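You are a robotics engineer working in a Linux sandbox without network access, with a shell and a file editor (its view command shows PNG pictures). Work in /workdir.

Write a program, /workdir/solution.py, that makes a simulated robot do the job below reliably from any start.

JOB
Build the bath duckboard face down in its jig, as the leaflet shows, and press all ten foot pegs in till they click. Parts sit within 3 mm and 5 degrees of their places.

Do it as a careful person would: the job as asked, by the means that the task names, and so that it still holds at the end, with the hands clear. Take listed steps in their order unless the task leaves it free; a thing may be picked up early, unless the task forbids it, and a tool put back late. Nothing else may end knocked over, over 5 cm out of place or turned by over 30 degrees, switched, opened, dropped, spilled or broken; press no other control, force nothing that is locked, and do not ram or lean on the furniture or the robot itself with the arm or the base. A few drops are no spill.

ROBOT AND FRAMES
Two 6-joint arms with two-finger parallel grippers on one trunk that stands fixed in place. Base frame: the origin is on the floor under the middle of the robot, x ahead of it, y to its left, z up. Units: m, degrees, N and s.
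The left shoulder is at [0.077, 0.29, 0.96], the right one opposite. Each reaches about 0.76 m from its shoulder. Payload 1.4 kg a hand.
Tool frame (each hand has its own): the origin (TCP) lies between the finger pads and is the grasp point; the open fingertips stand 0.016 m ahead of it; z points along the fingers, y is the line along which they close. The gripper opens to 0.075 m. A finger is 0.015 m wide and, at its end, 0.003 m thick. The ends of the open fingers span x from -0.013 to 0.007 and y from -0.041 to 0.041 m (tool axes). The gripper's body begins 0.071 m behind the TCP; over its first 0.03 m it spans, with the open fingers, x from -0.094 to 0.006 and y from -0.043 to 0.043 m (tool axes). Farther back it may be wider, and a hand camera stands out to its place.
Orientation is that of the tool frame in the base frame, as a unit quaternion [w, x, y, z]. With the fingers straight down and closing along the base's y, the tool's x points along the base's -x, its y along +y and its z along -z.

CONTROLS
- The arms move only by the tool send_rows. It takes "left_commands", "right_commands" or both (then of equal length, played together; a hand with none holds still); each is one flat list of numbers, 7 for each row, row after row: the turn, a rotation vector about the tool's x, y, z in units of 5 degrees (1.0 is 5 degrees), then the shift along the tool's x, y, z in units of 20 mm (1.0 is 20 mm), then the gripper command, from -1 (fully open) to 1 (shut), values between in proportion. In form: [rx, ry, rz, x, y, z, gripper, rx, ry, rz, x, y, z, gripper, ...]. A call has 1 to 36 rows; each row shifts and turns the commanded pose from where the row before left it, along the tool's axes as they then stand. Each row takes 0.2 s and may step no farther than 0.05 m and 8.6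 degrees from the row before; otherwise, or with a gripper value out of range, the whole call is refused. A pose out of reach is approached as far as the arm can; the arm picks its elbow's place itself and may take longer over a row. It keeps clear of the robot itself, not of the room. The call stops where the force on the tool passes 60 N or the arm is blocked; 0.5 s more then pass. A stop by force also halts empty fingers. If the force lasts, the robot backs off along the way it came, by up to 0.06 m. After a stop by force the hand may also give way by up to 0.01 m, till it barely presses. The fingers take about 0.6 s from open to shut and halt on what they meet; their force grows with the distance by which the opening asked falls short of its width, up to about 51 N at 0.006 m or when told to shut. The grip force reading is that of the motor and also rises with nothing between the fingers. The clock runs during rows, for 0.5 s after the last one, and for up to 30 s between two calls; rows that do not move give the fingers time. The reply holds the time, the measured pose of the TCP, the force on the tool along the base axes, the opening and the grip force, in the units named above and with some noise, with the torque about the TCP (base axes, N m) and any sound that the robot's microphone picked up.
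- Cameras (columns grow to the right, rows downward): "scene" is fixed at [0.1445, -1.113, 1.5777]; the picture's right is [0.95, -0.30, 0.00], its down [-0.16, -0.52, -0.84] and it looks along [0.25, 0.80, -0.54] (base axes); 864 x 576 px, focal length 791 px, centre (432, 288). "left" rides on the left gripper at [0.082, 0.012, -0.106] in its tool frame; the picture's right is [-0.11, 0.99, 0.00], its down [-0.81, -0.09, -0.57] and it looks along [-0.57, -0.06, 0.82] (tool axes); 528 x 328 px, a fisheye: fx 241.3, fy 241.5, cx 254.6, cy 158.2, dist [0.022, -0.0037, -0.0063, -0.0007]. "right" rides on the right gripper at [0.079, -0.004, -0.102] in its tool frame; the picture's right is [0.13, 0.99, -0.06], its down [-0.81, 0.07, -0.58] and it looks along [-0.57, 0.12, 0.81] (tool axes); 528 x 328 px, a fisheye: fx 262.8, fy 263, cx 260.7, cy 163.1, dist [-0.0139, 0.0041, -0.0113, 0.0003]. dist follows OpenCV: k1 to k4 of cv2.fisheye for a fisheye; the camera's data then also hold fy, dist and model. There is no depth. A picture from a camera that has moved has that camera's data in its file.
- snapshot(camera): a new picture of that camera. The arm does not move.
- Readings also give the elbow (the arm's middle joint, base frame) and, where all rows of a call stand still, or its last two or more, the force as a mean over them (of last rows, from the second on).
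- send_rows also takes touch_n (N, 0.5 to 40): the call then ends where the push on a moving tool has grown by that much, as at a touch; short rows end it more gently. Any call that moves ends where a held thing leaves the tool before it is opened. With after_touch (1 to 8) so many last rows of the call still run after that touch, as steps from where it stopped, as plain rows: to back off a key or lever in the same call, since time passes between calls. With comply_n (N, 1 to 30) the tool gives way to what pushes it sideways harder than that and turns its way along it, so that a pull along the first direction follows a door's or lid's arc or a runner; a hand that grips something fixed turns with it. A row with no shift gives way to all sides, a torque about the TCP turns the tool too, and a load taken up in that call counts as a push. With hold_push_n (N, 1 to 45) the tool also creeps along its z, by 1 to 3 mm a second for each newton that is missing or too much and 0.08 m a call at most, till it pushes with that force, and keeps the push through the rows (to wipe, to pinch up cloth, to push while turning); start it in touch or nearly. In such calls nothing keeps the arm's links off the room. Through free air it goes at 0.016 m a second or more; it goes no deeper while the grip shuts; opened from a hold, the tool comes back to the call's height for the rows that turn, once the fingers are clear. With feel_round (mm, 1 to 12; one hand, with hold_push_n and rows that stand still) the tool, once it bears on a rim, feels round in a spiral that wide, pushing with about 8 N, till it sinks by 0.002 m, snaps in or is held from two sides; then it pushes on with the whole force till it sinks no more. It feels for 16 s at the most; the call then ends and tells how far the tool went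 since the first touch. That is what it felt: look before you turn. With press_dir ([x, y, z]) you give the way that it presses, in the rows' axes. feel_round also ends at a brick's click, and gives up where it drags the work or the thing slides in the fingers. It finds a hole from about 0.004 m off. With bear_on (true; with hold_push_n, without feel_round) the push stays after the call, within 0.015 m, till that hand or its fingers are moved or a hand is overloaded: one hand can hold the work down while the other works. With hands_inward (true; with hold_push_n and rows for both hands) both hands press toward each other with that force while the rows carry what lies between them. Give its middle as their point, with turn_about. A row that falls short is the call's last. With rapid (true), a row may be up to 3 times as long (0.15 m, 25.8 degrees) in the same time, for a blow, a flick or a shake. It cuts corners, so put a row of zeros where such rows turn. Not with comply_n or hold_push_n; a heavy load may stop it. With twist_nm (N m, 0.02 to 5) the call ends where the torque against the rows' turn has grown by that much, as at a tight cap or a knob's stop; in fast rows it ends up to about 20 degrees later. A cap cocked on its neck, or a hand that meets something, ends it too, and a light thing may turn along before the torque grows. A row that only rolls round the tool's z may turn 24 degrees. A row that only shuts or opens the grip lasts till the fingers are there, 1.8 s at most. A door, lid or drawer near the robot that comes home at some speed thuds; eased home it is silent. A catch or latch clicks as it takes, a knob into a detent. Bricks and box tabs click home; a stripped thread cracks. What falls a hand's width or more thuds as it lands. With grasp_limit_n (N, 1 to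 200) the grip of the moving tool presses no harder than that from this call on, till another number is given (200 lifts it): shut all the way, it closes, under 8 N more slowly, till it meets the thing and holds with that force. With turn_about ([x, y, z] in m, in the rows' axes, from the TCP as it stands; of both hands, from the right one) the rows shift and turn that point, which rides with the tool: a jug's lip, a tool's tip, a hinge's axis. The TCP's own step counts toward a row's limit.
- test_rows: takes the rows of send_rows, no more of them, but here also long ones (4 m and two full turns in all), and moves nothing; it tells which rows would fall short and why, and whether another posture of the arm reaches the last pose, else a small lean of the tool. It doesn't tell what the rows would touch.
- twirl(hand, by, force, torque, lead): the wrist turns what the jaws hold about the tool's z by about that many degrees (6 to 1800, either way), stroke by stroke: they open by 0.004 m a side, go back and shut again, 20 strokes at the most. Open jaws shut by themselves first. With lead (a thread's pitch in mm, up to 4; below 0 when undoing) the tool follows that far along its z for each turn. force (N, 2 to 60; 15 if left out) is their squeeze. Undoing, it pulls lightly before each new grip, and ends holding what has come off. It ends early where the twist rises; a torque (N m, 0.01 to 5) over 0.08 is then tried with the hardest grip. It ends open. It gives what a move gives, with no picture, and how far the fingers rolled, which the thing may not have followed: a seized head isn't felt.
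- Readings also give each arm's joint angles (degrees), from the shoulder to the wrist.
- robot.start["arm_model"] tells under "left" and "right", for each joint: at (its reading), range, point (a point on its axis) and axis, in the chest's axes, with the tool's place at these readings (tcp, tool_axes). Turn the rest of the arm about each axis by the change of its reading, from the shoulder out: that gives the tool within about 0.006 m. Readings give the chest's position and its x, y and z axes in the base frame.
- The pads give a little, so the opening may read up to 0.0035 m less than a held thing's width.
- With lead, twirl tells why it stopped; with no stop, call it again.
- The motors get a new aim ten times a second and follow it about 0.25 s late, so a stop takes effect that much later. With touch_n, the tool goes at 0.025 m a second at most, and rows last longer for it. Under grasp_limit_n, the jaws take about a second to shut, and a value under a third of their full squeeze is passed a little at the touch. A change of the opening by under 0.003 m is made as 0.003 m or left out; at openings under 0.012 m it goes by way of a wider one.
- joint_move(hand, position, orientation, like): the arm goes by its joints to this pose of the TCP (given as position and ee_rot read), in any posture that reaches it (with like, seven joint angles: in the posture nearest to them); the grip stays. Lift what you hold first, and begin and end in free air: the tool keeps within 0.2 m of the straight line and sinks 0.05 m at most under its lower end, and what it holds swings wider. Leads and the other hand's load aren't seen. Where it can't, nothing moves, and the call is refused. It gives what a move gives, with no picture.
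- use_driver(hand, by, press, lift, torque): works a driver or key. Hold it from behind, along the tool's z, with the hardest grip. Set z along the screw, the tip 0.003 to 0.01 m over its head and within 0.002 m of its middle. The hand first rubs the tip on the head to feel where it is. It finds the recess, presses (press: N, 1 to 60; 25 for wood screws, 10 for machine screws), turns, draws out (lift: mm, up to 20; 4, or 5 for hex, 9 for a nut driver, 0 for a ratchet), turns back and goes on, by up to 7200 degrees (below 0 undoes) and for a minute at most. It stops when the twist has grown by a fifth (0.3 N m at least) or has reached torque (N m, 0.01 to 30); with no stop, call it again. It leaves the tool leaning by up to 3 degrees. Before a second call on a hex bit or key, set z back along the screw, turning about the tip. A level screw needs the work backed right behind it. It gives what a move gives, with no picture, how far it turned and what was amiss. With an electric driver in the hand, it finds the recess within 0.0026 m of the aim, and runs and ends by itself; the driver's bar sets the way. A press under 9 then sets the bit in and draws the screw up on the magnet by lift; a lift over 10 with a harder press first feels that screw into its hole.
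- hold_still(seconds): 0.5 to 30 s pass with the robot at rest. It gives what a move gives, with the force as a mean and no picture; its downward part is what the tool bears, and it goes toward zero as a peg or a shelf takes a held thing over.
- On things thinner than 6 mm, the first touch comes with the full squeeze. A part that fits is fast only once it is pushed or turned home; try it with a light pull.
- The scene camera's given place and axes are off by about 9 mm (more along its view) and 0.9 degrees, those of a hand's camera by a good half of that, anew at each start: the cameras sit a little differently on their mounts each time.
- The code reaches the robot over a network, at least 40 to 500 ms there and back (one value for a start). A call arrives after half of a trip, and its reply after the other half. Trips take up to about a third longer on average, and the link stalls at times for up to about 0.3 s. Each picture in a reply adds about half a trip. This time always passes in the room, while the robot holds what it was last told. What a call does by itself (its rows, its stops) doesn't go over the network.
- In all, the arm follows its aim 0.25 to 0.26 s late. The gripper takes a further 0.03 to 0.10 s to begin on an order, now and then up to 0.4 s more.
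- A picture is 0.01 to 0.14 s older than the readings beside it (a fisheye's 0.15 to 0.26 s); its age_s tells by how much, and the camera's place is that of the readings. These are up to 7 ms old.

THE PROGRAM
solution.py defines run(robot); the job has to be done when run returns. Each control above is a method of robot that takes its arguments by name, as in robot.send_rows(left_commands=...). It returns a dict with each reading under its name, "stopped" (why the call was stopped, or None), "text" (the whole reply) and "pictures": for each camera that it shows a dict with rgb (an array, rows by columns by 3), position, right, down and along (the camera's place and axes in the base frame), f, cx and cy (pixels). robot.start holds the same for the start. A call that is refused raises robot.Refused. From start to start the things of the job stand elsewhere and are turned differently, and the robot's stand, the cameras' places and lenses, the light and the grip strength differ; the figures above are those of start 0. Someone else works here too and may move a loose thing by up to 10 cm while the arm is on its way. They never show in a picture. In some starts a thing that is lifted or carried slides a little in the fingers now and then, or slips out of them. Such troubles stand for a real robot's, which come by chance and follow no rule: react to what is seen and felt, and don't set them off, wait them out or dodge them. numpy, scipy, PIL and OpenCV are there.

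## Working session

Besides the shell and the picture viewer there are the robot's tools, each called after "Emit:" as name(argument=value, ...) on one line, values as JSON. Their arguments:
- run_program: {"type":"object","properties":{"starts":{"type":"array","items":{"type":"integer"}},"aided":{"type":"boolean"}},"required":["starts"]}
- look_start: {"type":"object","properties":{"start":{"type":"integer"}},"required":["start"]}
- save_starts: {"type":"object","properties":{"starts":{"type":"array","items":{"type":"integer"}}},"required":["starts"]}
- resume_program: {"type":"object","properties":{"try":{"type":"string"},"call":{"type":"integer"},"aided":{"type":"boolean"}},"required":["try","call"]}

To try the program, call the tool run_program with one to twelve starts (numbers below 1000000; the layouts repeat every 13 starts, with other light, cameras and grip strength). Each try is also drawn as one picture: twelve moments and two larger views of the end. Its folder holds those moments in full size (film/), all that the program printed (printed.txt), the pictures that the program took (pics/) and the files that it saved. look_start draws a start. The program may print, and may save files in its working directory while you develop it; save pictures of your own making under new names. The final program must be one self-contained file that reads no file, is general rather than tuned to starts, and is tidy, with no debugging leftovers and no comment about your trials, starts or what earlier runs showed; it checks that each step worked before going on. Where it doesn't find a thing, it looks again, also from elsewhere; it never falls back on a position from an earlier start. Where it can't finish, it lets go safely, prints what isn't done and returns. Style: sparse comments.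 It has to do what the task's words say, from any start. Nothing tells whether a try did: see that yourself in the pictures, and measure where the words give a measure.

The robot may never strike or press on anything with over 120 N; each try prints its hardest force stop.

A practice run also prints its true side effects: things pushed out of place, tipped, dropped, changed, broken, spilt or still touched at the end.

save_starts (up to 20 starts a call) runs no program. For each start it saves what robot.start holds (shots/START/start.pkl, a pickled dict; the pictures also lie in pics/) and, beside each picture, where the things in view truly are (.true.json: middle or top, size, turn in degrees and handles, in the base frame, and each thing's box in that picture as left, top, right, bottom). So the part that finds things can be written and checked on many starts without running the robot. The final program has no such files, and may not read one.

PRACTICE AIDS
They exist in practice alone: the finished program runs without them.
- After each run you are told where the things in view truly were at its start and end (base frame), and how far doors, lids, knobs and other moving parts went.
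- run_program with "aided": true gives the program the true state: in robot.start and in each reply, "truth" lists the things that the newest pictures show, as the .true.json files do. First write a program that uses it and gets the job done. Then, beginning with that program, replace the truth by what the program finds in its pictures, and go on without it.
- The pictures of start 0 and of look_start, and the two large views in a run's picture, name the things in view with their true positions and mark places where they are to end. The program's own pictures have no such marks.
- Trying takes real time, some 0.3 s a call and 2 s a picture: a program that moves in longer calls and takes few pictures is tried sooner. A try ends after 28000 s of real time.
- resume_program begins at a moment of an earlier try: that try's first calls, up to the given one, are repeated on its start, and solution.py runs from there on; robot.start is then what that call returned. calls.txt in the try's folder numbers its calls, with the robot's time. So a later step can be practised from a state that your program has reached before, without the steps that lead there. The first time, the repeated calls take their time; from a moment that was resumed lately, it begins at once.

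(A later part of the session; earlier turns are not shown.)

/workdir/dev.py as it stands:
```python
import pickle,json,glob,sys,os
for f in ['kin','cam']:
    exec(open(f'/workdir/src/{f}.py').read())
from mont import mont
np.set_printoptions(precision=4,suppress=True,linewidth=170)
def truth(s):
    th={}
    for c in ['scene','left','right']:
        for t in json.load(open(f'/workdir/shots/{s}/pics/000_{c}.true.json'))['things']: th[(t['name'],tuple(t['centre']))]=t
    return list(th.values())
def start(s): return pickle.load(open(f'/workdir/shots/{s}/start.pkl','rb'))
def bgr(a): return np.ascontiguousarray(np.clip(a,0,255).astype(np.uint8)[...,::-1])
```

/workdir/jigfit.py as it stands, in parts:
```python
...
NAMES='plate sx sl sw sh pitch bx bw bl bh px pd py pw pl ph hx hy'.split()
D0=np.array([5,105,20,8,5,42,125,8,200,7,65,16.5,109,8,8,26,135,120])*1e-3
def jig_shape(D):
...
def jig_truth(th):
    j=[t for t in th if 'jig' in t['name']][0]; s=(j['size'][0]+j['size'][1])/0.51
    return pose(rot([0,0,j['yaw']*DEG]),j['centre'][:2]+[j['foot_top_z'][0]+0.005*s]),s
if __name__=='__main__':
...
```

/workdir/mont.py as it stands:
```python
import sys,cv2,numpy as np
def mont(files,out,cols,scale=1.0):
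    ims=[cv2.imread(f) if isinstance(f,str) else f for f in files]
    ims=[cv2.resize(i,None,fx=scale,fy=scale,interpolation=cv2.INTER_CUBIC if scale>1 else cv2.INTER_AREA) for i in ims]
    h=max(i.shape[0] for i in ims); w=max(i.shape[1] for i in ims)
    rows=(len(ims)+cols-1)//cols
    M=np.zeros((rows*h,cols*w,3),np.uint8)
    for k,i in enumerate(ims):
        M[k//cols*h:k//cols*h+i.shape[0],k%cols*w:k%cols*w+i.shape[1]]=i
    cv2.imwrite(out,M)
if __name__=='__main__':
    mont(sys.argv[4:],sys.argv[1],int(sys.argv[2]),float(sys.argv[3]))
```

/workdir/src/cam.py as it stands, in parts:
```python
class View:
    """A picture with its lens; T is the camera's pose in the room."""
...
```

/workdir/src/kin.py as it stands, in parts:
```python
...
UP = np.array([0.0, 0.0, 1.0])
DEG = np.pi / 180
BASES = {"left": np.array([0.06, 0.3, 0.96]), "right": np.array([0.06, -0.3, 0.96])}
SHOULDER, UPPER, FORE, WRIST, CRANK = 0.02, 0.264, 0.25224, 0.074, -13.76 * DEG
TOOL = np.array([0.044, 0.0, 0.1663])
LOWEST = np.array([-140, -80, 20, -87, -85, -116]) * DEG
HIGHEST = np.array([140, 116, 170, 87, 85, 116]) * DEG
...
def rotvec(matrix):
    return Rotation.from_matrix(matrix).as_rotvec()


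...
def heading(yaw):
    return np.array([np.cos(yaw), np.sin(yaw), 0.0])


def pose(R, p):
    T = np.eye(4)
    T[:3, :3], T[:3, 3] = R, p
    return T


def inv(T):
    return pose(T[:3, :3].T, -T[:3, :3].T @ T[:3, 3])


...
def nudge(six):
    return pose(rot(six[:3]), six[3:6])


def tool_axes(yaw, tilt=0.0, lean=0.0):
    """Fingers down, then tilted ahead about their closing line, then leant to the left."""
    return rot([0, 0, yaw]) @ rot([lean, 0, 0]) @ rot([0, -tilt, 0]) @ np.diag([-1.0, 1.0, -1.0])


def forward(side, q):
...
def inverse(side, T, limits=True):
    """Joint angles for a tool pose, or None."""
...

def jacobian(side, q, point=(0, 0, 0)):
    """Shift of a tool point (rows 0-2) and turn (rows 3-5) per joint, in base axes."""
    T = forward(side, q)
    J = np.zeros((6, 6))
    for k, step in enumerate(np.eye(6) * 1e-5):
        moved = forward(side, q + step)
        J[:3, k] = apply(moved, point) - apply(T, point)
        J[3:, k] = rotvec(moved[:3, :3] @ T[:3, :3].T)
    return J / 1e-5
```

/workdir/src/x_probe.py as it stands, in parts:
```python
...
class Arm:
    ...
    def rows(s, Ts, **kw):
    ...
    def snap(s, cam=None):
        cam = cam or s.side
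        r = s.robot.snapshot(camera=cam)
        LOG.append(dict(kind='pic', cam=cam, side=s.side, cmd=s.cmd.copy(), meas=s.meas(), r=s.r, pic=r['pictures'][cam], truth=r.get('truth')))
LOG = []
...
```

View /workdir/v/a.png

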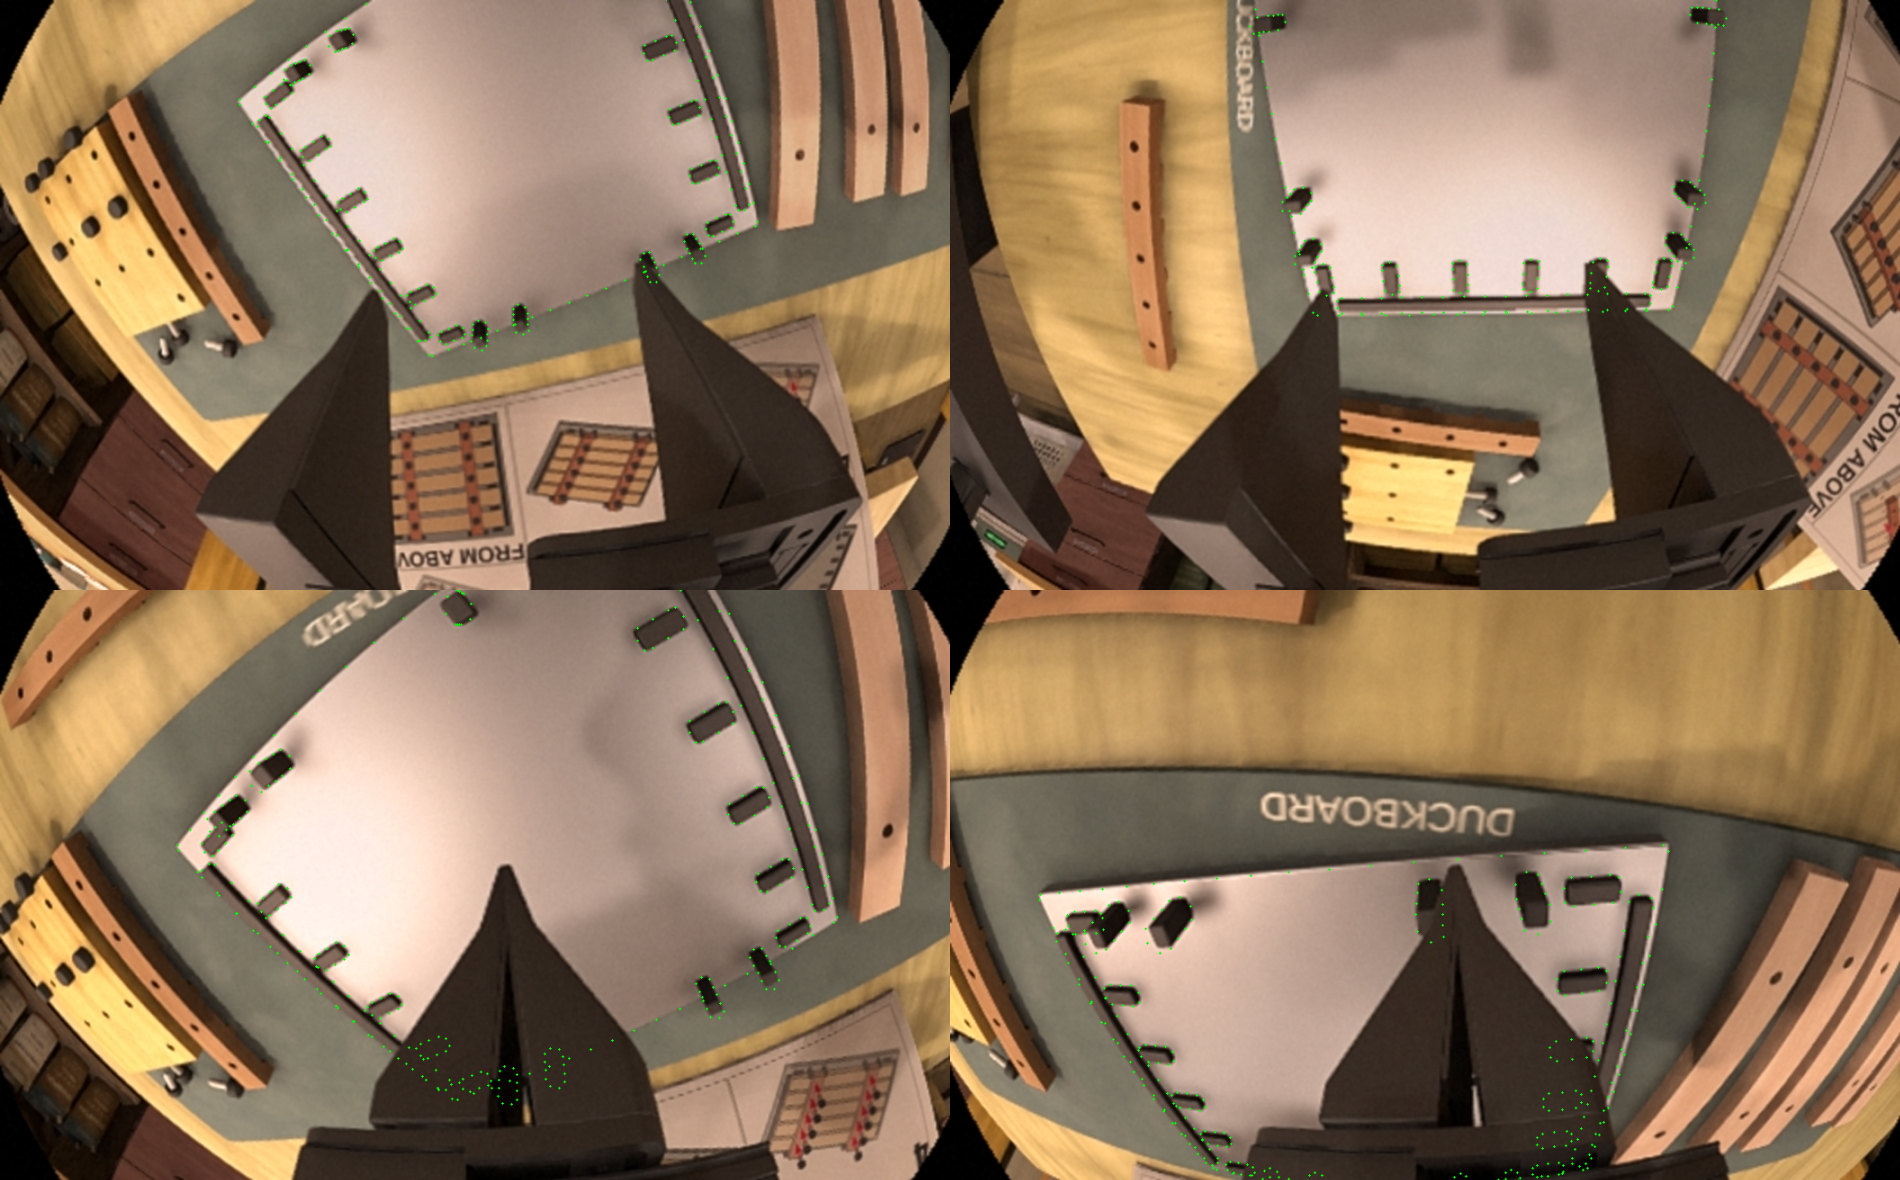

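```bash
cd /workdir; sed -i 's/D0=np.array(\[5,105,20,8,5,42,125,8,200,7,65,16.5,109,8,8,26,135,120\])/D0=np.array([8,105,20,8,5,42,125,8,200,5,65,16.5,108,8,8,21,134,119])/; s/+0.005\*s\]/+0.009*s]/' jigfit.py; python3 jigfit.py 2>/dev/null | tail -3
cat > t5.py <<'E'
from dev import *
obs=pickle.load(open('obs5.pkl','rb'))
obs=[o for o in obs if abs(o[1]['r']['left_force'][2])<8]
data=[]
for T,e,given,s,Tj in obs:
    T=T.copy();T[:3,3]*=s
    data.append((inverse('left',e['meas'],False),inverse('left',e['cmd'],False),Tj@inv(T),inv(e['meas'])@given,given))
st=start(5); m=st['arm_model']['left']
X=inv(pose(Rotation.from_matrix(np.array(m['tool_axes']).T).as_matrix(), np.array(m['tcp']) + [0, 0, 0.96]))@View(st['pictures']['left']).T
data=[(inverse('left',g@inv(X),False),qc,C) for q,qc,C,_,g in data]
def res(x,sig):
    r=[]
    for q,qc,C in data:
        J=jacobian('left',q,(-0.04,0,-0.1))
        T=nudge(x[:6])@forward('left',q+x[6:12]+x[18:24]*J[2]+x[24:30]*np.tanh((qc-q)/(0.3*DEG)))@nudge(x[12:18])
        E=inv(T)@C@inv(X)
        r+=list(rotvec(E[:3,:3])/0.002)+list(E[:3,3]/0.0003)
    return np.r_[r,x/sig]
for name,sig in [('tool+base',[.02]*3+[.01]*3+[1e-7]*6+[.1]*3+[.02]*3+[1e-7]*12),
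  ('joints+tool',[1e-5,1e-5,.01,.005,.005,.002]+[.05]*6+[.1]*3+[.02]*3+[1e-7]*12),
  ('joints+tool+sag',[1e-5,1e-5,.01,.005,.005,.002]+[.05]*6+[.1]*3+[.02]*3+[.1]*6+[1e-7]*6),
  ('joints+tool+sag+play',[1e-5,1e-5,.01,.005,.005,.002]+[.05]*6+[.1]*3+[.02]*3+[.1]*6+[.01]*6),
  ('all',[.02]*3+[.01]*3+[.05]*6+[.1]*3+[.02]*3+[.1]*6+[.01]*6)]:
    o=optimize.least_squares(res,np.zeros(30),args=(np.array(sig),),x_scale=np.array(sig),max_nfev=8)
    r=o.fun[:-30].reshape(-1,6)*([0.002/DEG]*3+[0.3]*3)
    print(name,r.std(0)); x=o.x; print('  base',x[:3]/DEG,x[3:6]*1e3,'\n  dq',x[6:12]/DEG,'\n  tool',x[12:15]/DEG,x[15:18]*1e3,'\n  sag',x[18:24]/DEG,'play',x[24:]/DEG)
E
python3 t5.py
```

```text
49 0.22501176050717775 {'plate': 8.0, 'sx': 105.07, 'sl': 19.48, 'sw': 8.24, 'sh': 5.21, 'pitch': 42.0, 'bx': 124.88, 'bw': 7.94, 'bl': 199.41, 'bh': 5.25, 'px': 65.04, 'pd': 16.5, 'py': 108.03, 'pw': 7.63, 'pl': 8.73, 'ph': 20.77, 'hx': 134.06, 'hy': 119.03} [-0.1341 -0.1253]
49 0.21066732875001365 {'plate': 8.0, 'sx': 105.08, 'sl': 19.35, 'sw': 8.31, 'sh': 5.27, 'pitch': 42.0, 'bx': 124.86, 'bw': 7.93, 'bl': 199.29, 'bh': 5.31, 'px': 65.06, 'pd': 16.5, 'py': 108.03, 'pw': 7.49, 'pl': 8.98, 'ph': 20.68, 'hx': 134.1, 'hy': 119.06} [-0.1351 -0.1171]
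49 0.2149342018716056 {'plate': 8.0, 'sx': 105.09, 'sl': 19.31, 'sw': 8.33, 'sh': 5.28, 'pitch': 42.0, 'bx': 124.86, 'bw': 7.92, 'bl': 199.24, 'bh': 5.33, 'px': 65.07, 'pd': 16.5, 'py': 108.03, 'pw': 7.44, 'pl': 9.07, 'ph': 20.63, 'hx': 134.12, 'hy': 119.08} [-0.1349 -0.1134]
tool+base [0.7915 0.4787 0.1685 1.644  1.7632 1.441 ]
  base [ 0.0115  0.7177 -0.5203] [-9.0862  8.5735  1.2936] 
  dq [-0.  0.  0.  0. -0. -0.] 
  tool [ 1.2583  2.6182 -3.9432] [ 1.344  -1.9389 -0.5156] 
  sag [-0.  0. -0. -0. -0.  0.] play [-0. -0.  0. -0. -0. -0.]
joints+tool [0.0974 0.2405 0.1452 0.7588 0.8945 0.5349]
  base [ 0.0001 -0.     -0.6079] [10.7485  7.5187 -8.9123] 
  dq [ 0.5165 -0.5107  0.3272  3.0167 -1.6532 -0.7096] 
  tool [ 0.3645  0.33   -2.7812] [-2.7139 -0.9013 -0.9612] 
  sag [-0. -0. -0. -0.  0.  0.] play [-0. -0.  0. -0. -0. -0.]
joints+tool+sag [0.0958 0.19   0.1463 0.7798 0.881  0.5197]
  base [ 0.0001 -0.     -0.6237] [11.0423  7.7742 -6.176 ] 
  dq [ 0.5273 -0.9874  0.5456  2.9631 -1.7258 -0.7108] 
  tool [ 0.2756  0.3322 -2.7873] [-2.8845 -0.8898  2.1973] 
  sag [ 0.     -0.7434  0.1792 -5.55    2.7333  0.1266] play [-0. -0.  0. -0. -0. -0.]
joints+tool+sag+play [0.0878 0.1689 0.0481 0.4663 0.4335 0.4072]
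  base [ 0.   -0.   -0.57] [10.0694  6.2373 -5.5076] 
  dq [ 0.7724 -1.06    0.2596  2.7743 -1.6241 -0.6589] 
  tool [ 0.3491  0.5324 -2.5332] [-2.8504 -1.6216  2.6116] 
  sag [-0.     -1.0253 -0.9115 -3.3294  0.7172  0.0571] play [-0.234  -0.0654 -0.0282 -0.1478 -0.1105 -0.0586]
all [0.064  0.1644 0.0474 0.439  0.3659 0.3546]
  base [ 0.0345 -0.7482 -1.0619] [20.0787  7.5408 -7.5974] 
  dq [ 1.2068 -0.2131  0.1758  2.9108 -1.7266 -0.6688] 
  tool [ 0.4065  0.4412 -2.5786] [-3.066  -1.5365  1.8175] 
  sag [ 0.     -0.8492 -0.8735 -2.8022 -2.1988  0.0477] play [-0.2148 -0.0706 -0.0209 -0.1457 -0.0696 -0.0497]
```

```bash
cd /workdir
python3 - <<'E'
import re
s=open('src/kin.py').read()
a=s.index('def tool_axes'); b=s.index('def jacobian')
new='''def about(axis, angle):
    """Turns about a base axis (0, 1 or 2), for one angle or an array of them."""
    angle = np.asarray(angle, float)
    i, j = (axis + 1) % 3, (axis + 2) % 3
    R = np.zeros(angle.shape + (3, 3))
    R[..., axis, axis] = 1
    R[..., i, i] = R[..., j, j] = np.cos(angle)
    R[..., j, i], R[..., i, j] = np.sin(angle), -np.sin(angle)
    return R


def tool_axes(yaw, tilt=0.0, lean=0.0):
    """Fingers down, then tilted ahead about their closing line, then leant to the left."""
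    return about(2, yaw) @ about(0, lean) @ about(1, np.pi - np.asarray(tilt))


def joints_at(side, q):
    """Shoulder, elbow and the two wrist points."""
    out = heading(q[0])
    angles = np.array([np.pi / 2, q[1], q[1] + q[2] + CRANK, q[1] + q[2] + q[3]])[:, None]
    return BASES[side] + np.cumsum(LINKS[:, None] * (np.sin(angles) * out + np.cos(angles) * UP), 0)


def forward(side, q):
    R = about(2, q[0]) @ about(1, q[1] + q[2] + q[3]) @ about(0, -q[4]) @ about(2, q[5])
    return pose(R, joints_at(side, q)[3] + R @ TOOL)


def inverse(side, T):
    """Joint angles for tool poses, and whether the arm can take them."""
    R = T[..., :3, :3]
    wrist = T[..., :3, 3] - R @ TOOL - BASES[side]
    yaw = np.arctan2(wrist[..., 1], wrist[..., 0])
    local = about(2, -yaw) @ R
    pitch = np.arctan2(local[..., 0, 2], local[..., 2, 2]) % (2 * np.pi)
    r = np.hypot(wrist[..., 0], wrist[..., 1]) - LINKS[0] - LINKS[3] * np.sin(pitch)
    z = wrist[..., 2] - LINKS[3] * np.cos(pitch)
    upper, fore = LINKS[1:3]
    bend = np.arccos(np.clip((r * r + z * z - upper ** 2 - fore ** 2) / (2 * upper * fore), -1, 1))
    lift = np.arctan2(r, z) - np.arctan2(fore * np.sin(bend), upper + fore * np.cos(bend))
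    q = np.stack([yaw, lift, bend - CRANK, pitch - lift - bend + CRANK, np.arcsin(np.clip(local[..., 1, 2], -1, 1)),
                  np.arctan2(local[..., 1, 0], local[..., 1, 1])], -1)
    return q, np.all((q > LOWEST) & (q < HIGHEST), -1)


'''
s=s[:a]+new+s[b:]
s=s.replace("SHOULDER, UPPER, FORE, WRIST, CRANK = 0.02, 0.264, 0.25224, 0.074, -13.76 * DEG","LINKS = np.array([0.02, 0.264, 0.25224, 0.074])\nCRANK = -13.76 * DEG")
s=s.replace('''    T = np.eye(4)
    T[:3, :3], T[:3, 3] = R, p
''','''    T = np.zeros(np.broadcast_shapes(np.shape(R)[:-2], np.shape(p)[:-1]) + (4, 4))
    T[..., :3, :3], T[..., :3, 3], T[..., 3, 3] = R, p, 1
''')
open('src/kin.py','w').write(s)
E
cat >> src/x_probe.py <<'E'
def look_pose(side, target, dist, want_yaw=None, wy=0.1):
    g = np.mgrid[-150:151:10, -30:41:5, -40:41:5].reshape(3, -1) * DEG
    R = tool_axes(*g)
    ray = np.array([-np.sin(20*DEG), 0, np.cos(20*DEG)])
    T = pose(R, target - R @ (np.array([0.08, 0, -0.104]) + dist * ray))
    q, ok = inverse(side, T)
    ok &= (q[:, 2] > 32 * DEG) & (T[:, 2, 3] > 0.83)
    cost = np.arccos(np.clip(-(R @ ray)[:, 2],-1,1)) + 0.2 * abs(g[2]) + wy * abs(g[0] - (want_yaw or 0)) + 1e3 * ~ok
    assert ok.any()
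    return T[cost.argmin()]
def jgo(A, T):
    q0 = inverse(A.side, A.cmd)[0]; q1 = inverse(A.side, T)[0]
    n = int(np.ceil(max(abs(q1 - q0).sum() / (8 * DEG), np.linalg.norm(T[:3, 3] - A.cmd[:3, 3]) / 0.03, 1)))
    Ts = [forward(A.side, q0 + (q1 - q0) * k / n) for k in range(1, n + 1)] + [T] * 3
    for k in range(0, len(Ts), 36): A.rows(Ts[k:k + 36])
E
cat > src/x3.py <<'E'
def probe(robot):
    L = Arm(robot, 'left'); R = Arm(robot, 'right')
    park = lambda A: jgo(A, forward(A.side, np.array([(60 if A is L else -60), 0, 95, 80, 0, 0]) * DEG))
    park(L); park(R); L.snap('scene')
    th = LOG[-1]['truth']
    C = lambda n: np.array([t['centre'] for t in th if n in t['name']])
    jig = C('jig')[0]
    for A in (L, R):
        a = np.arctan2(*(jig - BASES[A.side])[1::-1])
        for d, y, g in ((0.33, 0, -1), (0.25, -1.2, -0.3), (0.25, 1.2, 0.3), (0.2, 0, 1)):
            A.grip = g; jgo(A, look_pose(A.side, jig, d, a + y, 1)); A.snap()
        A.grip = -1
        if A is L:
            jgo(A, look_pose(A.side, np.median(C('slat'), 0), 0.3)); A.snap()
        else:
            jgo(A, look_pose(A.side, C('batten').mean(0), 0.3)); A.snap()
            P = C('peg'); c = P[:6].mean(0) + [0.05, 0, 0]
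            for off, d, y in (([0.03, 0, 0], 0.3, 0), ([-.03, 0, 0], 0.2, 0), ([0.08, 0.06, 0], 0.2, -1.5), ([0.08, -0.06, 0], 0.2, 1.5)):
                jgo(A, look_pose(A.side, c + off, d, y)); A.snap()
        T = A.cmd.copy(); q = inverse(A.side, T)[0]; q[1] -= 0.3; jgo(A, forward(A.side, q))
        park(A)
E
cat src/kin.py src/x_probe.py src/x3.py > solution.py
```

```text
(no output)
```

Emit:
run_program(starts=[0,1,2,3,4,6,7,8,9,10,11,12], aided=true)

```text
start 0: the program ran to its end; ended at 105 s after 37 calls; force stops 0; side effects: none; picture: runs/007_start0/film.png
truly, at the start (base frame, m): duckboard jig middle [0.567, 0.061, 0.767], turned -85.0 degrees; cypress slat middle [0.37, 0.131, 0.751], turned -92.0 degrees; cypress slat middle [0.555, 0.273, 0.759], turned 180.0 degrees; cypress slat middle [0.533, 0.326, 0.759], turned 177.0 degrees; cypress slat middle [0.528, 0.405, 0.759], turned -180.0 degrees; cypress slat middle [0.534, 0.454, 0.759], turned -178.0 degrees; notched batten middle [0.54, -0.126, 0.761], turned 86.0 degrees; notched batten middle [0.46, -0.178, 0.761], turned -88.0 degrees; foot peg middle [0.464, -0.247, 0.772], turned -90.0 degrees; foot peg middle [0.466, -0.292, 0.772], turned 45.0 degrees; foot peg middle [0.467, -0.338, 0.772], turned -88.0 degrees; foot peg middle [0.509, -0.245, 0.772], turned 10.0 degrees; foot peg middle [0.51, -0.291, 0.772], turned -132.0 degrees; foot peg middle [0.512, -0.336, 0.772], turned 178.0 degrees; foot peg middle [0.664, -0.231, 0.76], turned 121.0 degrees; foot peg middle [0.629, -0.313, 0.76], turned -98.0 degrees
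truly, at the end (base frame, m): duckboard jig middle [0.567, 0.061, 0.767], turned -85.0 degrees; cypress slat middle [0.37, 0.131, 0.751], turned -92.0 degrees; cypress slat middle [0.555, 0.273, 0.759], turned 180.0 degrees; cypress slat middle [0.533, 0.326, 0.759], turned 177.0 degrees; cypress slat middle [0.528, 0.405, 0.759], turned -180.0 degrees; cypress slat middle [0.534, 0.454, 0.759], turned -178.0 degrees; notched batten middle [0.54, -0.126, 0.761], turned 86.0 degrees; notched batten middle [0.46, -0.178, 0.761], turned -88.0 degrees; foot peg middle [0.464, -0.247, 0.772], turned -90.0 degrees; foot peg middle [0.466, -0.292, 0.772], turned 45.0 degrees; foot peg middle [0.467, -0.338, 0.772], turned -88.0 degrees; foot peg middle [0.509, -0.245, 0.772], turned 10.0 degrees; foot peg middle [0.51, -0.291, 0.772], turned -132.0 degrees; foot peg middle [0.512, -0.336, 0.772], turned 178.0 degrees; foot peg middle [0.664, -0.231, 0.76], turned 121.0 degrees; foot peg middle [0.629, -0.313, 0.76], turned -98.0 degrees

start 1: the program ran to its end; ended at 108 s after 38 calls; force stops 0; side effects: none; picture: runs/007_start1/film.png
truly, at the start (base frame, m): duckboard jig middle [0.559, -0.022, 0.755], turned 5.0 degrees; cypress slat middle [0.572, 0.154, 0.747], turned 175.0 degrees; cypress slat middle [0.56, 0.217, 0.747], turned -178.0 degrees; cypress slat middle [0.57, 0.28, 0.747], turned 1.0 degrees; cypress slat middle [0.571, 0.349, 0.747], turned 177.0 degrees; cypress slat middle [0.574, 0.393, 0.747], turned 178.0 degrees; notched batten middle [0.549, -0.164, 0.749], turned 93.0 degrees; notched batten middle [0.556, -0.234, 0.749], turned 96.0 degrees; foot peg middle [0.458, -0.279, 0.76], turned 37.0 degrees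; foot peg middle [0.457, -0.323, 0.76], turned -92.0 degrees; foot peg middle [0.455, -0.367, 0.76], turned -35.0 degrees; foot peg middle [0.502, -0.28, 0.76], turned 60.0 degrees; foot peg middle [0.5, -0.324, 0.76], turned -176.0 degrees; foot peg middle [0.499, -0.368, 0.76], turned 89.0 degrees; foot peg middle [0.628, -0.397, 0.749], turned -9.0 degrees; foot peg middle [0.613, -0.321, 0.749], turned -91.0 degrees
truly, at the end (base frame, m): duckboard jig middle [0.559, -0.022, 0.755], turned 5.0 degrees; cypress slat middle [0.572, 0.154, 0.747], turned 175.0 degrees; cypress slat middle [0.56, 0.217, 0.747], turned -178.0 degrees; cypress slat middle [0.57, 0.28, 0.747], turned 1.0 degrees; cypress slat middle [0.571, 0.349, 0.747], turned 177.0 degrees; cypress slat middle [0.574, 0.393, 0.747], turned 178.0 degrees; notched batten middle [0.549, -0.164, 0.749], turned 93.0 degrees; notched batten middle [0.556, -0.234, 0.749], turned 96.0 degrees; foot peg middle [0.458, -0.279, 0.76], turned 37.0 degrees; foot peg middle [0.457, -0.323, 0.76], turned -92.0 degrees; foot peg middle [0.455, -0.367, 0.76], turned -35.0 degrees; foot peg middle [0.502, -0.28, 0.76], turned 60.0 degrees; foot peg middle [0.5, -0.324, 0.76], turned -176.0 degrees; foot peg middle [0.499, -0.368, 0.76], turned 89.0 degrees; foot peg middle [0.628, -0.397, 0.749], turned -9.0 degrees; foot peg middle [0.613, -0.321, 0.749], turned -91.0 degrees

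start 2: the program ran to its end; ended at 109 s after 37 calls; force stops 0; side effects: none; picture: runs/007_start2/film.png
truly, at the start (base frame, m): duckboard jig middle [0.552, -0.105, 0.76], turned -98.0 degrees; cypress slat middle [0.556, 0.065, 0.752], turned 166.0 degrees; cypress slat middle [0.572, 0.126, 0.752], turned 164.0 degrees; cypress slat middle [0.6, 0.183, 0.752], turned -15.0 degrees; cypress slat middle [0.618, 0.235, 0.752], turned 167.0 degrees; cypress slat middle [0.623, 0.284, 0.752], turned 166.0 degrees; notched batten middle [0.409, -0.242, 0.754], turned -118.0 degrees; notched batten middle [0.464, -0.326, 0.754], turned 76.0 degrees; foot peg middle [0.362, -0.36, 0.764], turned 61.0 degrees; foot peg middle [0.351, -0.404, 0.764], turned -104.0 degrees; foot peg middle [0.32, -0.444, 0.764], turned 119.0 degrees; foot peg middle [0.405, -0.371, 0.764], turned 71.0 degrees; foot peg middle [0.394, -0.415, 0.764], turned -19.0 degrees; foot peg middle [0.383, -0.459, 0.764], turned 108.0 degrees; foot peg middle [0.435, -0.513, 0.753], turned -73.0 degrees; foot peg middle [0.41, -0.542, 0.746], turned -137.0 degrees
truly, at the end (base frame, m): duckboard jig middle [0.552, -0.105, 0.76], turned -98.0 degrees; cypress slat middle [0.556, 0.065, 0.752], turned 166.0 degrees; cypress slat middle [0.572, 0.126, 0.752], turned 164.0 degrees; cypress slat middle [0.6, 0.183, 0.752], turned -15.0 degrees; cypress slat middle [0.618, 0.235, 0.752], turned 167.0 degrees; cypress slat middle [0.623, 0.284, 0.752], turned 166.0 degrees; notched batten middle [0.409, -0.242, 0.754], turned -118.0 degrees; notched batten middle [0.464, -0.326, 0.754], turned 76.0 degrees; foot peg middle [0.362, -0.36, 0.764], turned 61.0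 degrees; foot peg middle [0.351, -0.404, 0.764], turned -104.0 degrees; foot peg middle [0.32, -0.444, 0.764], turned 119.0 degrees; foot peg middle [0.405, -0.371, 0.764], turned 71.0 degrees; foot peg middle [0.394, -0.415, 0.764], turned -19.0 degrees; foot peg middle [0.383, -0.459, 0.764], turned 108.0 degrees; foot peg middle [0.435, -0.513, 0.753], turned -73.0 degrees; foot peg middle [0.41, -0.542, 0.746], turned -137.0 degrees

start 3: the program ran to its end; ended at 101 s after 36 calls; force stops 0; side effects: none; picture: runs/007_start3/film.png
truly, at the start (base frame, m): duckboard jig middle [0.531, 0.046, 0.76], turned -89.0 degrees; cypress slat middle [0.541, 0.241, 0.752], turned 178.0 degrees; cypress slat middle [0.541, 0.295, 0.752], turned 175.0 degrees; cypress slat middle [0.554, 0.354, 0.752], turned 175.0 degrees; cypress slat middle [0.543, 0.417, 0.752], turned -7.0 degrees; cypress slat middle [0.551, 0.47, 0.752], turned 172.0 degrees; notched batten middle [0.514, -0.129, 0.754], turned 93.0 degrees; notched batten middle [0.483, -0.18, 0.754], turned -89.0 degrees; foot peg middle [0.398, -0.23, 0.764], turned 77.0 degrees; foot peg middle [0.394, -0.277, 0.764], turned -137.0 degrees; foot peg middle [0.391, -0.323, 0.764], turned -61.0 degrees; foot peg middle [0.444, -0.234, 0.764], turned -13.0 degrees; foot peg middle [0.44, -0.28, 0.764], turned -65.0 degrees; foot peg middle [0.436, -0.327, 0.764], turned -20.0 degrees; foot peg middle [0.585, -0.232, 0.753], turned 87.0 degrees; foot peg middle [0.505, -0.367, 0.753], turned -154.0 degrees
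truly, at the end (base frame, m): duckboard jig middle [0.531, 0.046, 0.76], turned -89.0 degrees; cypress slat middle [0.541, 0.241, 0.752], turned 178.0 degrees; cypress slat middle [0.541, 0.295, 0.752], turned 175.0 degrees; cypress slat middle [0.554, 0.354, 0.752], turned 175.0 degrees; cypress slat middle [0.543, 0.417, 0.752], turned -7.0 degrees; cypress slat middle [0.551, 0.47, 0.752], turned 172.0 degrees; notched batten middle [0.514, -0.129, 0.754], turned 93.0 degrees; notched batten middle [0.483, -0.18, 0.754], turned -89.0 degrees; foot peg middle [0.398, -0.23, 0.764], turned 77.0 degrees; foot peg middle [0.394, -0.277, 0.764], turned -137.0 degrees; foot peg middle [0.391, -0.323, 0.764], turned -61.0 degrees; foot peg middle [0.444, -0.234, 0.764], turned -13.0 degrees; foot peg middle [0.44, -0.28, 0.764], turned -65.0 degrees; foot peg middle [0.436, -0.327, 0.764], turned -20.0 degrees; foot peg middle [0.585, -0.232, 0.753], turned 87.0 degrees; foot peg middle [0.505, -0.367, 0.753], turned -154.0 degrees

start 4: the program ran to its end; ended at 99 s after 37 calls; force stops 0; side effects: none; picture: runs/007_start4/film.png
truly, at the start (base frame, m): duckboard jig middle [0.484, 0.167, 0.763], turned -84.0 degrees; cypress slat middle [0.459, 0.333, 0.755], turned 179.0 degrees; cypress slat middle [0.472, 0.397, 0.755], turned 10.0 degrees; cypress slat middle [0.449, 0.446, 0.755], turned -172.0 degrees; cypress slat middle [0.441, 0.502, 0.755], turned -178.0 degrees; cypress slat middle [0.404, 0.556, 0.755], turned 3.0 degrees; notched batten middle [0.498, 0.001, 0.757], turned 96.0 degrees; notched batten middle [0.516, -0.045, 0.757], turned 97.0 degrees; foot peg middle [0.44, -0.121, 0.767], turned 165.0 degrees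; foot peg middle [0.446, -0.164, 0.767], turned -111.0 degrees; foot peg middle [0.459, -0.227, 0.767], turned 173.0 degrees; foot peg middle [0.469, -0.085, 0.756], turned 31.0 degrees; foot peg middle [0.489, -0.158, 0.767], turned 158.0 degrees; foot peg middle [0.495, -0.201, 0.767], turned 79.0 degrees; foot peg middle [0.652, -0.082, 0.756], turned 136.0 degrees; foot peg middle [0.544, -0.244, 0.751], turned -58.0 degrees
truly, at the end (base frame, m): duckboard jig middle [0.484, 0.167, 0.763], turned -84.0 degrees; cypress slat middle [0.459, 0.333, 0.755], turned 179.0 degrees; cypress slat middle [0.472, 0.397, 0.755], turned 10.0 degrees; cypress slat middle [0.449, 0.446, 0.755], turned -172.0 degrees; cypress slat middle [0.441, 0.502, 0.755], turned -178.0 degrees; cypress slat middle [0.404, 0.556, 0.755], turned 3.0 degrees; notched batten middle [0.498, 0.001, 0.757], turned 96.0 degrees; notched batten middle [0.516, -0.045, 0.757], turned 97.0 degrees; foot peg middle [0.44, -0.121, 0.767], turned 165.0 degrees; foot peg middle [0.446, -0.164, 0.767], turned -111.0 degrees; foot peg middle [0.459, -0.227, 0.767], turned 173.0 degrees; foot peg middle [0.469, -0.085, 0.756], turned 31.0 degrees; foot peg middle [0.489, -0.158, 0.767], turned 158.0 degrees; foot peg middle [0.495, -0.201, 0.767], turned 79.0 degrees; foot peg middle [0.652, -0.082, 0.756], turned 136.0 degrees; foot peg middle [0.652, -0.132, 0.756], turned 68.0 degrees

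start 6: the program ran to its end; ended at 100 s after 37 calls; force stops 0; side effects: none; picture: runs/007_start6/film.png
truly, at the start (base frame, m): duckboard jig middle [0.512, 0.114, 0.753], turned -84.0 degrees; cypress slat middle [0.495, 0.279, 0.745], turned -180.0 degrees; cypress slat middle [0.517, 0.338, 0.745], turned 178.0 degrees; cypress slat middle [0.489, 0.402, 0.745], turned -180.0 degrees; cypress slat middle [0.498, 0.449, 0.745], turned 180.0 degrees; cypress slat middle [0.491, 0.502, 0.745], turned -178.0 degrees; notched batten middle [0.518, -0.056, 0.747], turned 92.0 degrees; notched batten middle [0.529, -0.097, 0.747], turned -85.0 degrees; foot peg middle [0.431, -0.163, 0.757], turned 97.0 degrees; foot peg middle [0.433, -0.207, 0.757], turned -81.0 degrees; foot peg middle [0.435, -0.251, 0.757], turned -88.0 degrees; foot peg middle [0.474, -0.162, 0.757], turned -51.0 degrees; foot peg middle [0.476, -0.205, 0.757], turned 176.0 degrees; foot peg middle [0.478, -0.249, 0.757], turned -88.0 degrees; foot peg middle [0.652, -0.142, 0.746], turned 171.0 degrees; foot peg middle [0.548, -0.33, 0.739], turned -29.0 degrees
truly, at the end (base frame, m): duckboard jig middle [0.512, 0.114, 0.753], turned -84.0 degrees; cypress slat middle [0.495, 0.279, 0.745], turned -180.0 degrees; cypress slat middle [0.517, 0.338, 0.745], turned 178.0 degrees; cypress slat middle [0.489, 0.402, 0.745], turned -180.0 degrees; cypress slat middle [0.498, 0.449, 0.745], turned 180.0 degrees; cypress slat middle [0.491, 0.502, 0.745], turned -178.0 degrees; notched batten middle [0.518, -0.056, 0.747], turned 92.0 degrees; notched batten middle [0.529, -0.097, 0.747], turned -85.0 degrees; foot peg middle [0.431, -0.163, 0.757], turned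 97.0 degrees; foot peg middle [0.433, -0.207, 0.757], turned -81.0 degrees; foot peg middle [0.435, -0.251, 0.757], turned -88.0 degrees; foot peg middle [0.474, -0.162, 0.757], turned -51.0 degrees; foot peg middle [0.476, -0.205, 0.757], turned 176.0 degrees; foot peg middle [0.478, -0.249, 0.757], turned -88.0 degrees; foot peg middle [0.652, -0.142, 0.746], turned 171.0 degrees; foot peg middle [0.548, -0.33, 0.739], turned -29.0 degrees

start 7: the program ran to its end; ended at 100 s after 36 calls; force stops 0; side effects: none; picture: runs/007_start7/film.png
truly, at the start (base frame, m): duckboard jig middle [0.534, 0.099, 0.764], turned -95.0 degrees; cypress slat middle [0.525, 0.31, 0.755], turned 6.0 degrees; cypress slat middle [0.511, 0.364, 0.755], turned -178.0 degrees; cypress slat middle [0.519, 0.418, 0.755], turned -175.0 degrees; cypress slat middle [0.506, 0.483, 0.755], turned -3.0 degrees; cypress slat middle [0.424, 0.529, 0.755], turned -2.0 degrees; notched batten middle [0.286, -0.043, 0.749], turned -54.0 degrees; notched batten middle [0.535, -0.103, 0.757], turned 96.0 degrees; foot peg middle [0.414, -0.186, 0.767], turned -77.0 degrees; foot peg middle [0.438, -0.221, 0.768], turned -88.0 degrees; foot peg middle [0.44, -0.267, 0.768], turned 126.0 degrees; foot peg middle [0.481, -0.172, 0.768], turned 11.0 degrees; foot peg middle [0.483, -0.219, 0.768], turned 98.0 degrees; foot peg middle [0.485, -0.265, 0.768], turned -120.0 degrees; foot peg middle [0.64, -0.14, 0.757], turned 122.0 degrees; foot peg middle [0.608, -0.177, 0.757], turned 176.0 degrees
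truly, at the end (base frame, m): duckboard jig middle [0.534, 0.099, 0.764], turned -95.0 degrees; cypress slat middle [0.525, 0.31, 0.755], turned 6.0 degrees; cypress slat middle [0.511, 0.364, 0.755], turned -178.0 degrees; cypress slat middle [0.519, 0.418, 0.755], turned -175.0 degrees; cypress slat middle [0.506, 0.483, 0.755], turned -3.0 degrees; cypress slat middle [0.424, 0.529, 0.755], turned -2.0 degrees; notched batten middle [0.286, -0.043, 0.749], turned -54.0 degrees; notched batten middle [0.535, -0.103, 0.757], turned 96.0 degrees; foot peg middle [0.414, -0.186, 0.767], turned -77.0 degrees; foot peg middle [0.438, -0.221, 0.768], turned -88.0 degrees; foot peg middle [0.44, -0.267, 0.768], turned 126.0 degrees; foot peg middle [0.481, -0.172, 0.768], turned 11.0 degrees; foot peg middle [0.483, -0.219, 0.768], turned 98.0 degrees; foot peg middle [0.485, -0.265, 0.768], turned -120.0 degrees; foot peg middle [0.64, -0.14, 0.757], turned 122.0 degrees; foot peg middle [0.608, -0.177, 0.757], turned 176.0 degrees

start 8: the program ran to its end; ended at 109 s after 36 calls; force stops 0; side effects: none; picture: runs/007_start8/film.png
truly, at the start (base frame, m): duckboard jig middle [0.5, 0.181, 0.753], turned -85.0 degrees; cypress slat middle [0.446, 0.358, 0.745], turned -165.0 degrees; cypress slat middle [0.437, 0.414, 0.745], turned 10.0 degrees; cypress slat middle [0.434, 0.461, 0.745], turned -169.0 degrees; cypress slat middle [0.418, 0.521, 0.745], turned -168.0 degrees; cypress slat middle [0.412, 0.584, 0.745], turned -172.0 degrees; notched batten middle [0.495, -0.006, 0.747], turned 100.0 degrees; notched batten middle [0.304, 0.027, 0.739], turned 175.0 degrees; foot peg middle [0.418, -0.108, 0.758], turned 4.0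 degrees; foot peg middle [0.425, -0.152, 0.758], turned 70.0 degrees; foot peg middle [0.431, -0.196, 0.758], turned -159.0 degrees; foot peg middle [0.462, -0.101, 0.758], turned -141.0 degrees; foot peg middle [0.468, -0.146, 0.758], turned -130.0 degrees; foot peg middle [0.475, -0.19, 0.758], turned 155.0 degrees; foot peg middle [0.648, -0.087, 0.747], turned 69.0 degrees; foot peg middle [0.587, -0.05, 0.747], turned -45.0 degrees
truly, at the end (base frame, m): duckboard jig middle [0.5, 0.181, 0.753], turned -85.0 degrees; cypress slat middle [0.446, 0.358, 0.745], turned -165.0 degrees; cypress slat middle [0.437, 0.414, 0.745], turned 10.0 degrees; cypress slat middle [0.434, 0.461, 0.745], turned -169.0 degrees; cypress slat middle [0.418, 0.521, 0.745], turned -168.0 degrees; cypress slat middle [0.412, 0.584, 0.745], turned -172.0 degrees; notched batten middle [0.495, -0.006, 0.747], turned 100.0 degrees; notched batten middle [0.304, 0.027, 0.739], turned 175.0 degrees; foot peg middle [0.418, -0.108, 0.758], turned 4.0 degrees; foot peg middle [0.425, -0.152, 0.758], turned 70.0 degrees; foot peg middle [0.431, -0.196, 0.758], turned -159.0 degrees; foot peg middle [0.462, -0.101, 0.758], turned -141.0 degrees; foot peg middle [0.468, -0.146, 0.758], turned -130.0 degrees; foot peg middle [0.475, -0.19, 0.758], turned 155.0 degrees; foot peg middle [0.648, -0.087, 0.747], turned 69.0 degrees; foot peg middle [0.587, -0.05, 0.747], turned -45.0 degrees

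start 9: the program ran to its end; ended at 112 s after 37 calls; force stops 0; side effects: none; picture: runs/007_start9/film.png
truly, at the start (base frame, m): duckboard jig middle [0.559, 0.102, 0.754], turned -163.0 degrees; cypress slat middle [0.536, 0.286, 0.745], turned -173.0 degrees; cypress slat middle [0.538, 0.338, 0.745], turned -176.0 degrees; cypress slat middle [0.536, 0.396, 0.745], turned -177.0 degrees; cypress slat middle [0.531, 0.449, 0.745], turned -174.0 degrees; cypress slat middle [0.519, 0.502, 0.745], turned -172.0 degrees; notched batten middle [0.584, -0.081, 0.747], turned 104.0 degrees; notched batten middle [0.588, -0.145, 0.747], turned 100.0 degrees; foot peg middle [0.516, -0.199, 0.758], turned 69.0 degrees; foot peg middle [0.522, -0.245, 0.758], turned -104.0 degrees; foot peg middle [0.511, -0.301, 0.758], turned -12.0 degrees; foot peg middle [0.56, -0.193, 0.758], turned 80.0 degrees; foot peg middle [0.567, -0.238, 0.758], turned -58.0 degrees; foot peg middle [0.574, -0.284, 0.758], turned -96.0 degrees; foot peg middle [0.706, -0.238, 0.747], turned -31.0 degrees; foot peg middle [0.635, -0.302, 0.747], turned 169.0 degrees
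truly, at the end (base frame, m): duckboard jig middle [0.559, 0.102, 0.754], turned -163.0 degrees; cypress slat middle [0.536, 0.286, 0.745], turned -173.0 degrees; cypress slat middle [0.538, 0.338, 0.745], turned -176.0 degrees; cypress slat middle [0.536, 0.396, 0.745], turned -177.0 degrees; cypress slat middle [0.531, 0.449, 0.745], turned -174.0 degrees; cypress slat middle [0.519, 0.502, 0.745], turned -172.0 degrees; notched batten middle [0.584, -0.081, 0.747], turned 104.0 degrees; notched batten middle [0.588, -0.145, 0.747], turned 100.0 degrees; foot peg middle [0.516, -0.199, 0.758], turned 69.0 degrees; foot peg middle [0.522, -0.245, 0.758], turned -104.0 degrees; foot peg middle [0.511, -0.301, 0.758], turned -12.0 degrees; foot peg middle [0.56, -0.193, 0.758], turned 80.0 degrees; foot peg middle [0.567, -0.239, 0.758], turned -111.0 degrees; foot peg middle [0.574, -0.285, 0.758], turned -99.0 degrees; foot peg middle [0.706, -0.237, 0.747], turned 59.0 degrees; foot peg middle [0.635, -0.301, 0.747], turned 79.0 degrees

start 10: the program crashed; ended at 61 s after 21 calls; force stops 0; side effects: none; picture: runs/007_start10/film.png
truly, at the start (base frame, m): duckboard jig middle [0.533, 0.249, 0.759], turned -67.0 degrees; cypress slat middle [0.48, 0.435, 0.751], turned -173.0 degrees; cypress slat middle [0.427, 0.476, 0.751], turned -167.0 degrees; cypress slat middle [0.484, 0.553, 0.751], turned -174.0 degrees; cypress slat middle [0.468, 0.599, 0.751], turned -173.0 degrees; cypress slat middle [0.45, 0.657, 0.751], turned -175.0 degrees; notched batten middle [0.376, 0.177, 0.749], turned 5.0 degrees; notched batten middle [0.535, 0.029, 0.753], turned 96.0 degrees; foot peg middle [0.443, -0.036, 0.764], turned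 64.0 degrees; foot peg middle [0.449, -0.081, 0.764], turned -83.0 degrees; foot peg middle [0.454, -0.127, 0.764], turned -8.0 degrees; foot peg middle [0.487, -0.031, 0.764], turned -81.0 degrees; foot peg middle [0.493, -0.076, 0.764], turned 70.0 degrees; foot peg middle [0.487, -0.143, 0.764], turned 41.0 degrees; foot peg middle [0.614, -0.055, 0.753], turned 147.0 degrees; foot peg middle [0.542, -0.142, 0.753], turned -95.0 degrees
truly, at the end (base frame, m): duckboard jig middle [0.533, 0.249, 0.759], turned -67.0 degrees; cypress slat middle [0.48, 0.435, 0.751], turned -173.0 degrees; cypress slat middle [0.427, 0.476, 0.751], turned -167.0 degrees; cypress slat middle [0.484, 0.553, 0.751], turned -174.0 degrees; cypress slat middle [0.468, 0.599, 0.751], turned -173.0 degrees; cypress slat middle [0.45, 0.657, 0.751], turned -175.0 degrees; notched batten middle [0.376, 0.177, 0.749], turned 5.0 degrees; notched batten middle [0.535, 0.029, 0.753], turned 96.0 degrees; foot peg middle [0.443, -0.036, 0.764], turned 64.0 degrees; foot peg middle [0.449, -0.081, 0.764], turned -83.0 degrees; foot peg middle [0.454, -0.127, 0.764], turned -8.0 degrees; foot peg middle [0.487, -0.031, 0.764], turned -81.0 degrees; foot peg middle [0.493, -0.076, 0.764], turned 70.0 degrees; foot peg middle [0.487, -0.143, 0.764], turned 41.0 degrees; foot peg middle [0.614, -0.055, 0.753], turned 147.0 degrees; foot peg middle [0.542, -0.142, 0.753], turned -95.0 degrees
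Traceback (most recent call last):
  File "solution.py", line 138, in run
    try: probe(robot)
         ~~~~~^^^^^^^
  File "solution.py", line 165, in probe
    A.grip = g; jgo(A, look_pose(A.side, jig, d, a + y, 1)); A.snap()
                       ~~~~~~~~~^^^^^^^^^^^^^^^^^^^^^^^^^^
  File "solution.py", line 148, in look_pose
    assert ok.any()
           ~~~~~~^^
AssertionError

start 11: the program ran to its end; ended at 102 s after 36 calls; force stops 0; side effects: none; picture: runs/007_start11/film.png
truly, at the start (base frame, m): duckboard jig middle [0.513, 0.11, 0.754], turned -90.0 degrees; cypress slat middle [0.521, 0.273, 0.746], turned 178.0 degrees; cypress slat middle [0.449, 0.328, 0.746], turned 3.0 degrees; cypress slat middle [0.503, 0.381, 0.746], turned -177.0 degrees; cypress slat middle [0.494, 0.437, 0.746], turned -174.0 degrees; cypress slat middle [0.498, 0.492, 0.746], turned -177.0 degrees; notched batten middle [0.469, -0.082, 0.748], turned -78.0 degrees; notched batten middle [0.34, 0.07, 0.74], turned 23.0 degrees; foot peg middle [0.437, -0.18, 0.758], turned -90.0 degrees; foot peg middle [0.439, -0.223, 0.758], turned -69.0 degrees; foot peg middle [0.441, -0.267, 0.758], turned 131.0 degrees; foot peg middle [0.48, -0.178, 0.758], turned -31.0 degrees; foot peg middle [0.482, -0.221, 0.758], turned -50.0 degrees; foot peg middle [0.484, -0.265, 0.758], turned 131.0 degrees; foot peg middle [0.632, -0.178, 0.747], turned -160.0 degrees; foot peg middle [0.654, -0.128, 0.747], turned 144.0 degrees
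truly, at the end (base frame, m): duckboard jig middle [0.513, 0.11, 0.754], turned -90.0 degrees; cypress slat middle [0.521, 0.273, 0.746], turned 178.0 degrees; cypress slat middle [0.449, 0.328, 0.746], turned 3.0 degrees; cypress slat middle [0.503, 0.381, 0.746], turned -177.0 degrees; cypress slat middle [0.494, 0.437, 0.746], turned -174.0 degrees; cypress slat middle [0.498, 0.492, 0.746], turned -177.0 degrees; notched batten middle [0.469, -0.082, 0.748], turned -78.0 degrees; notched batten middle [0.34, 0.07, 0.74], turned 23.0 degrees; foot peg middle [0.437, -0.18, 0.758], turned -90.0 degrees; foot peg middle [0.439, -0.223, 0.758], turned -69.0 degrees; foot peg middle [0.441, -0.267, 0.758], turned 131.0 degrees; foot peg middle [0.48, -0.178, 0.758], turned -31.0 degrees; foot peg middle [0.482, -0.221, 0.758], turned -50.0 degrees; foot peg middle [0.484, -0.265, 0.758], turned 131.0 degrees; foot peg middle [0.632, -0.178, 0.747], turned -160.0 degrees; foot peg middle [0.597, -0.168, 0.747], turned -113.0 degrees

start 12: the program ran to its end; ended at 114 s after 36 calls; force stops 0; side effects: none; picture: runs/007_start12/film.png
truly, at the start (base frame, m): duckboard jig middle [0.528, 0.011, 0.754], turned -102.0 degrees; cypress slat middle [0.567, 0.183, 0.746], turned 168.0 degrees; cypress slat middle [0.587, 0.256, 0.746], turned 167.0 degrees; cypress slat middle [0.59, 0.306, 0.746], turned 166.0 degrees; cypress slat middle [0.604, 0.361, 0.746], turned -9.0 degrees; cypress slat middle [0.618, 0.417, 0.746], turned 166.0 degrees; notched batten middle [0.472, -0.152, 0.748], turned 78.0 degrees; notched batten middle [0.459, -0.191, 0.748], turned 75.0 degrees; foot peg middle [0.363, -0.228, 0.758], turned 57.0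 degrees; foot peg middle [0.353, -0.271, 0.758], turned 22.0 degrees; foot peg middle [0.342, -0.315, 0.758], turned -66.0 degrees; foot peg middle [0.406, -0.238, 0.758], turned 146.0 degrees; foot peg middle [0.395, -0.282, 0.758], turned -34.0 degrees; foot peg middle [0.385, -0.325, 0.758], turned -14.0 degrees; foot peg middle [0.411, -0.394, 0.74], turned -29.0 degrees; foot peg middle [0.451, -0.402, 0.74], turned -152.0 degrees
truly, at the end (base frame, m): duckboard jig middle [0.528, 0.011, 0.754], turned -102.0 degrees; cypress slat middle [0.567, 0.183, 0.746], turned 168.0 degrees; cypress slat middle [0.587, 0.256, 0.746], turned 167.0 degrees; cypress slat middle [0.59, 0.306, 0.746], turned 166.0 degrees; cypress slat middle [0.604, 0.361, 0.746], turned -9.0 degrees; cypress slat middle [0.618, 0.417, 0.746], turned 166.0 degrees; notched batten middle [0.472, -0.152, 0.748], turned 78.0 degrees; notched batten middle [0.459, -0.191, 0.748], turned 75.0 degrees; foot peg middle [0.363, -0.228, 0.758], turned 57.0 degrees; foot peg middle [0.353, -0.271, 0.758], turned 22.0 degrees; foot peg middle [0.342, -0.315, 0.758], turned -66.0 degrees; foot peg middle [0.406, -0.238, 0.758], turned 146.0 degrees; foot peg middle [0.395, -0.282, 0.758], turned -34.0 degrees; foot peg middle [0.385, -0.325, 0.758], turned -14.0 degrees; foot peg middle [0.411, -0.394, 0.74], turned -29.0 degrees; foot peg middle [0.451, -0.402, 0.74], turned -152.0 degrees
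```

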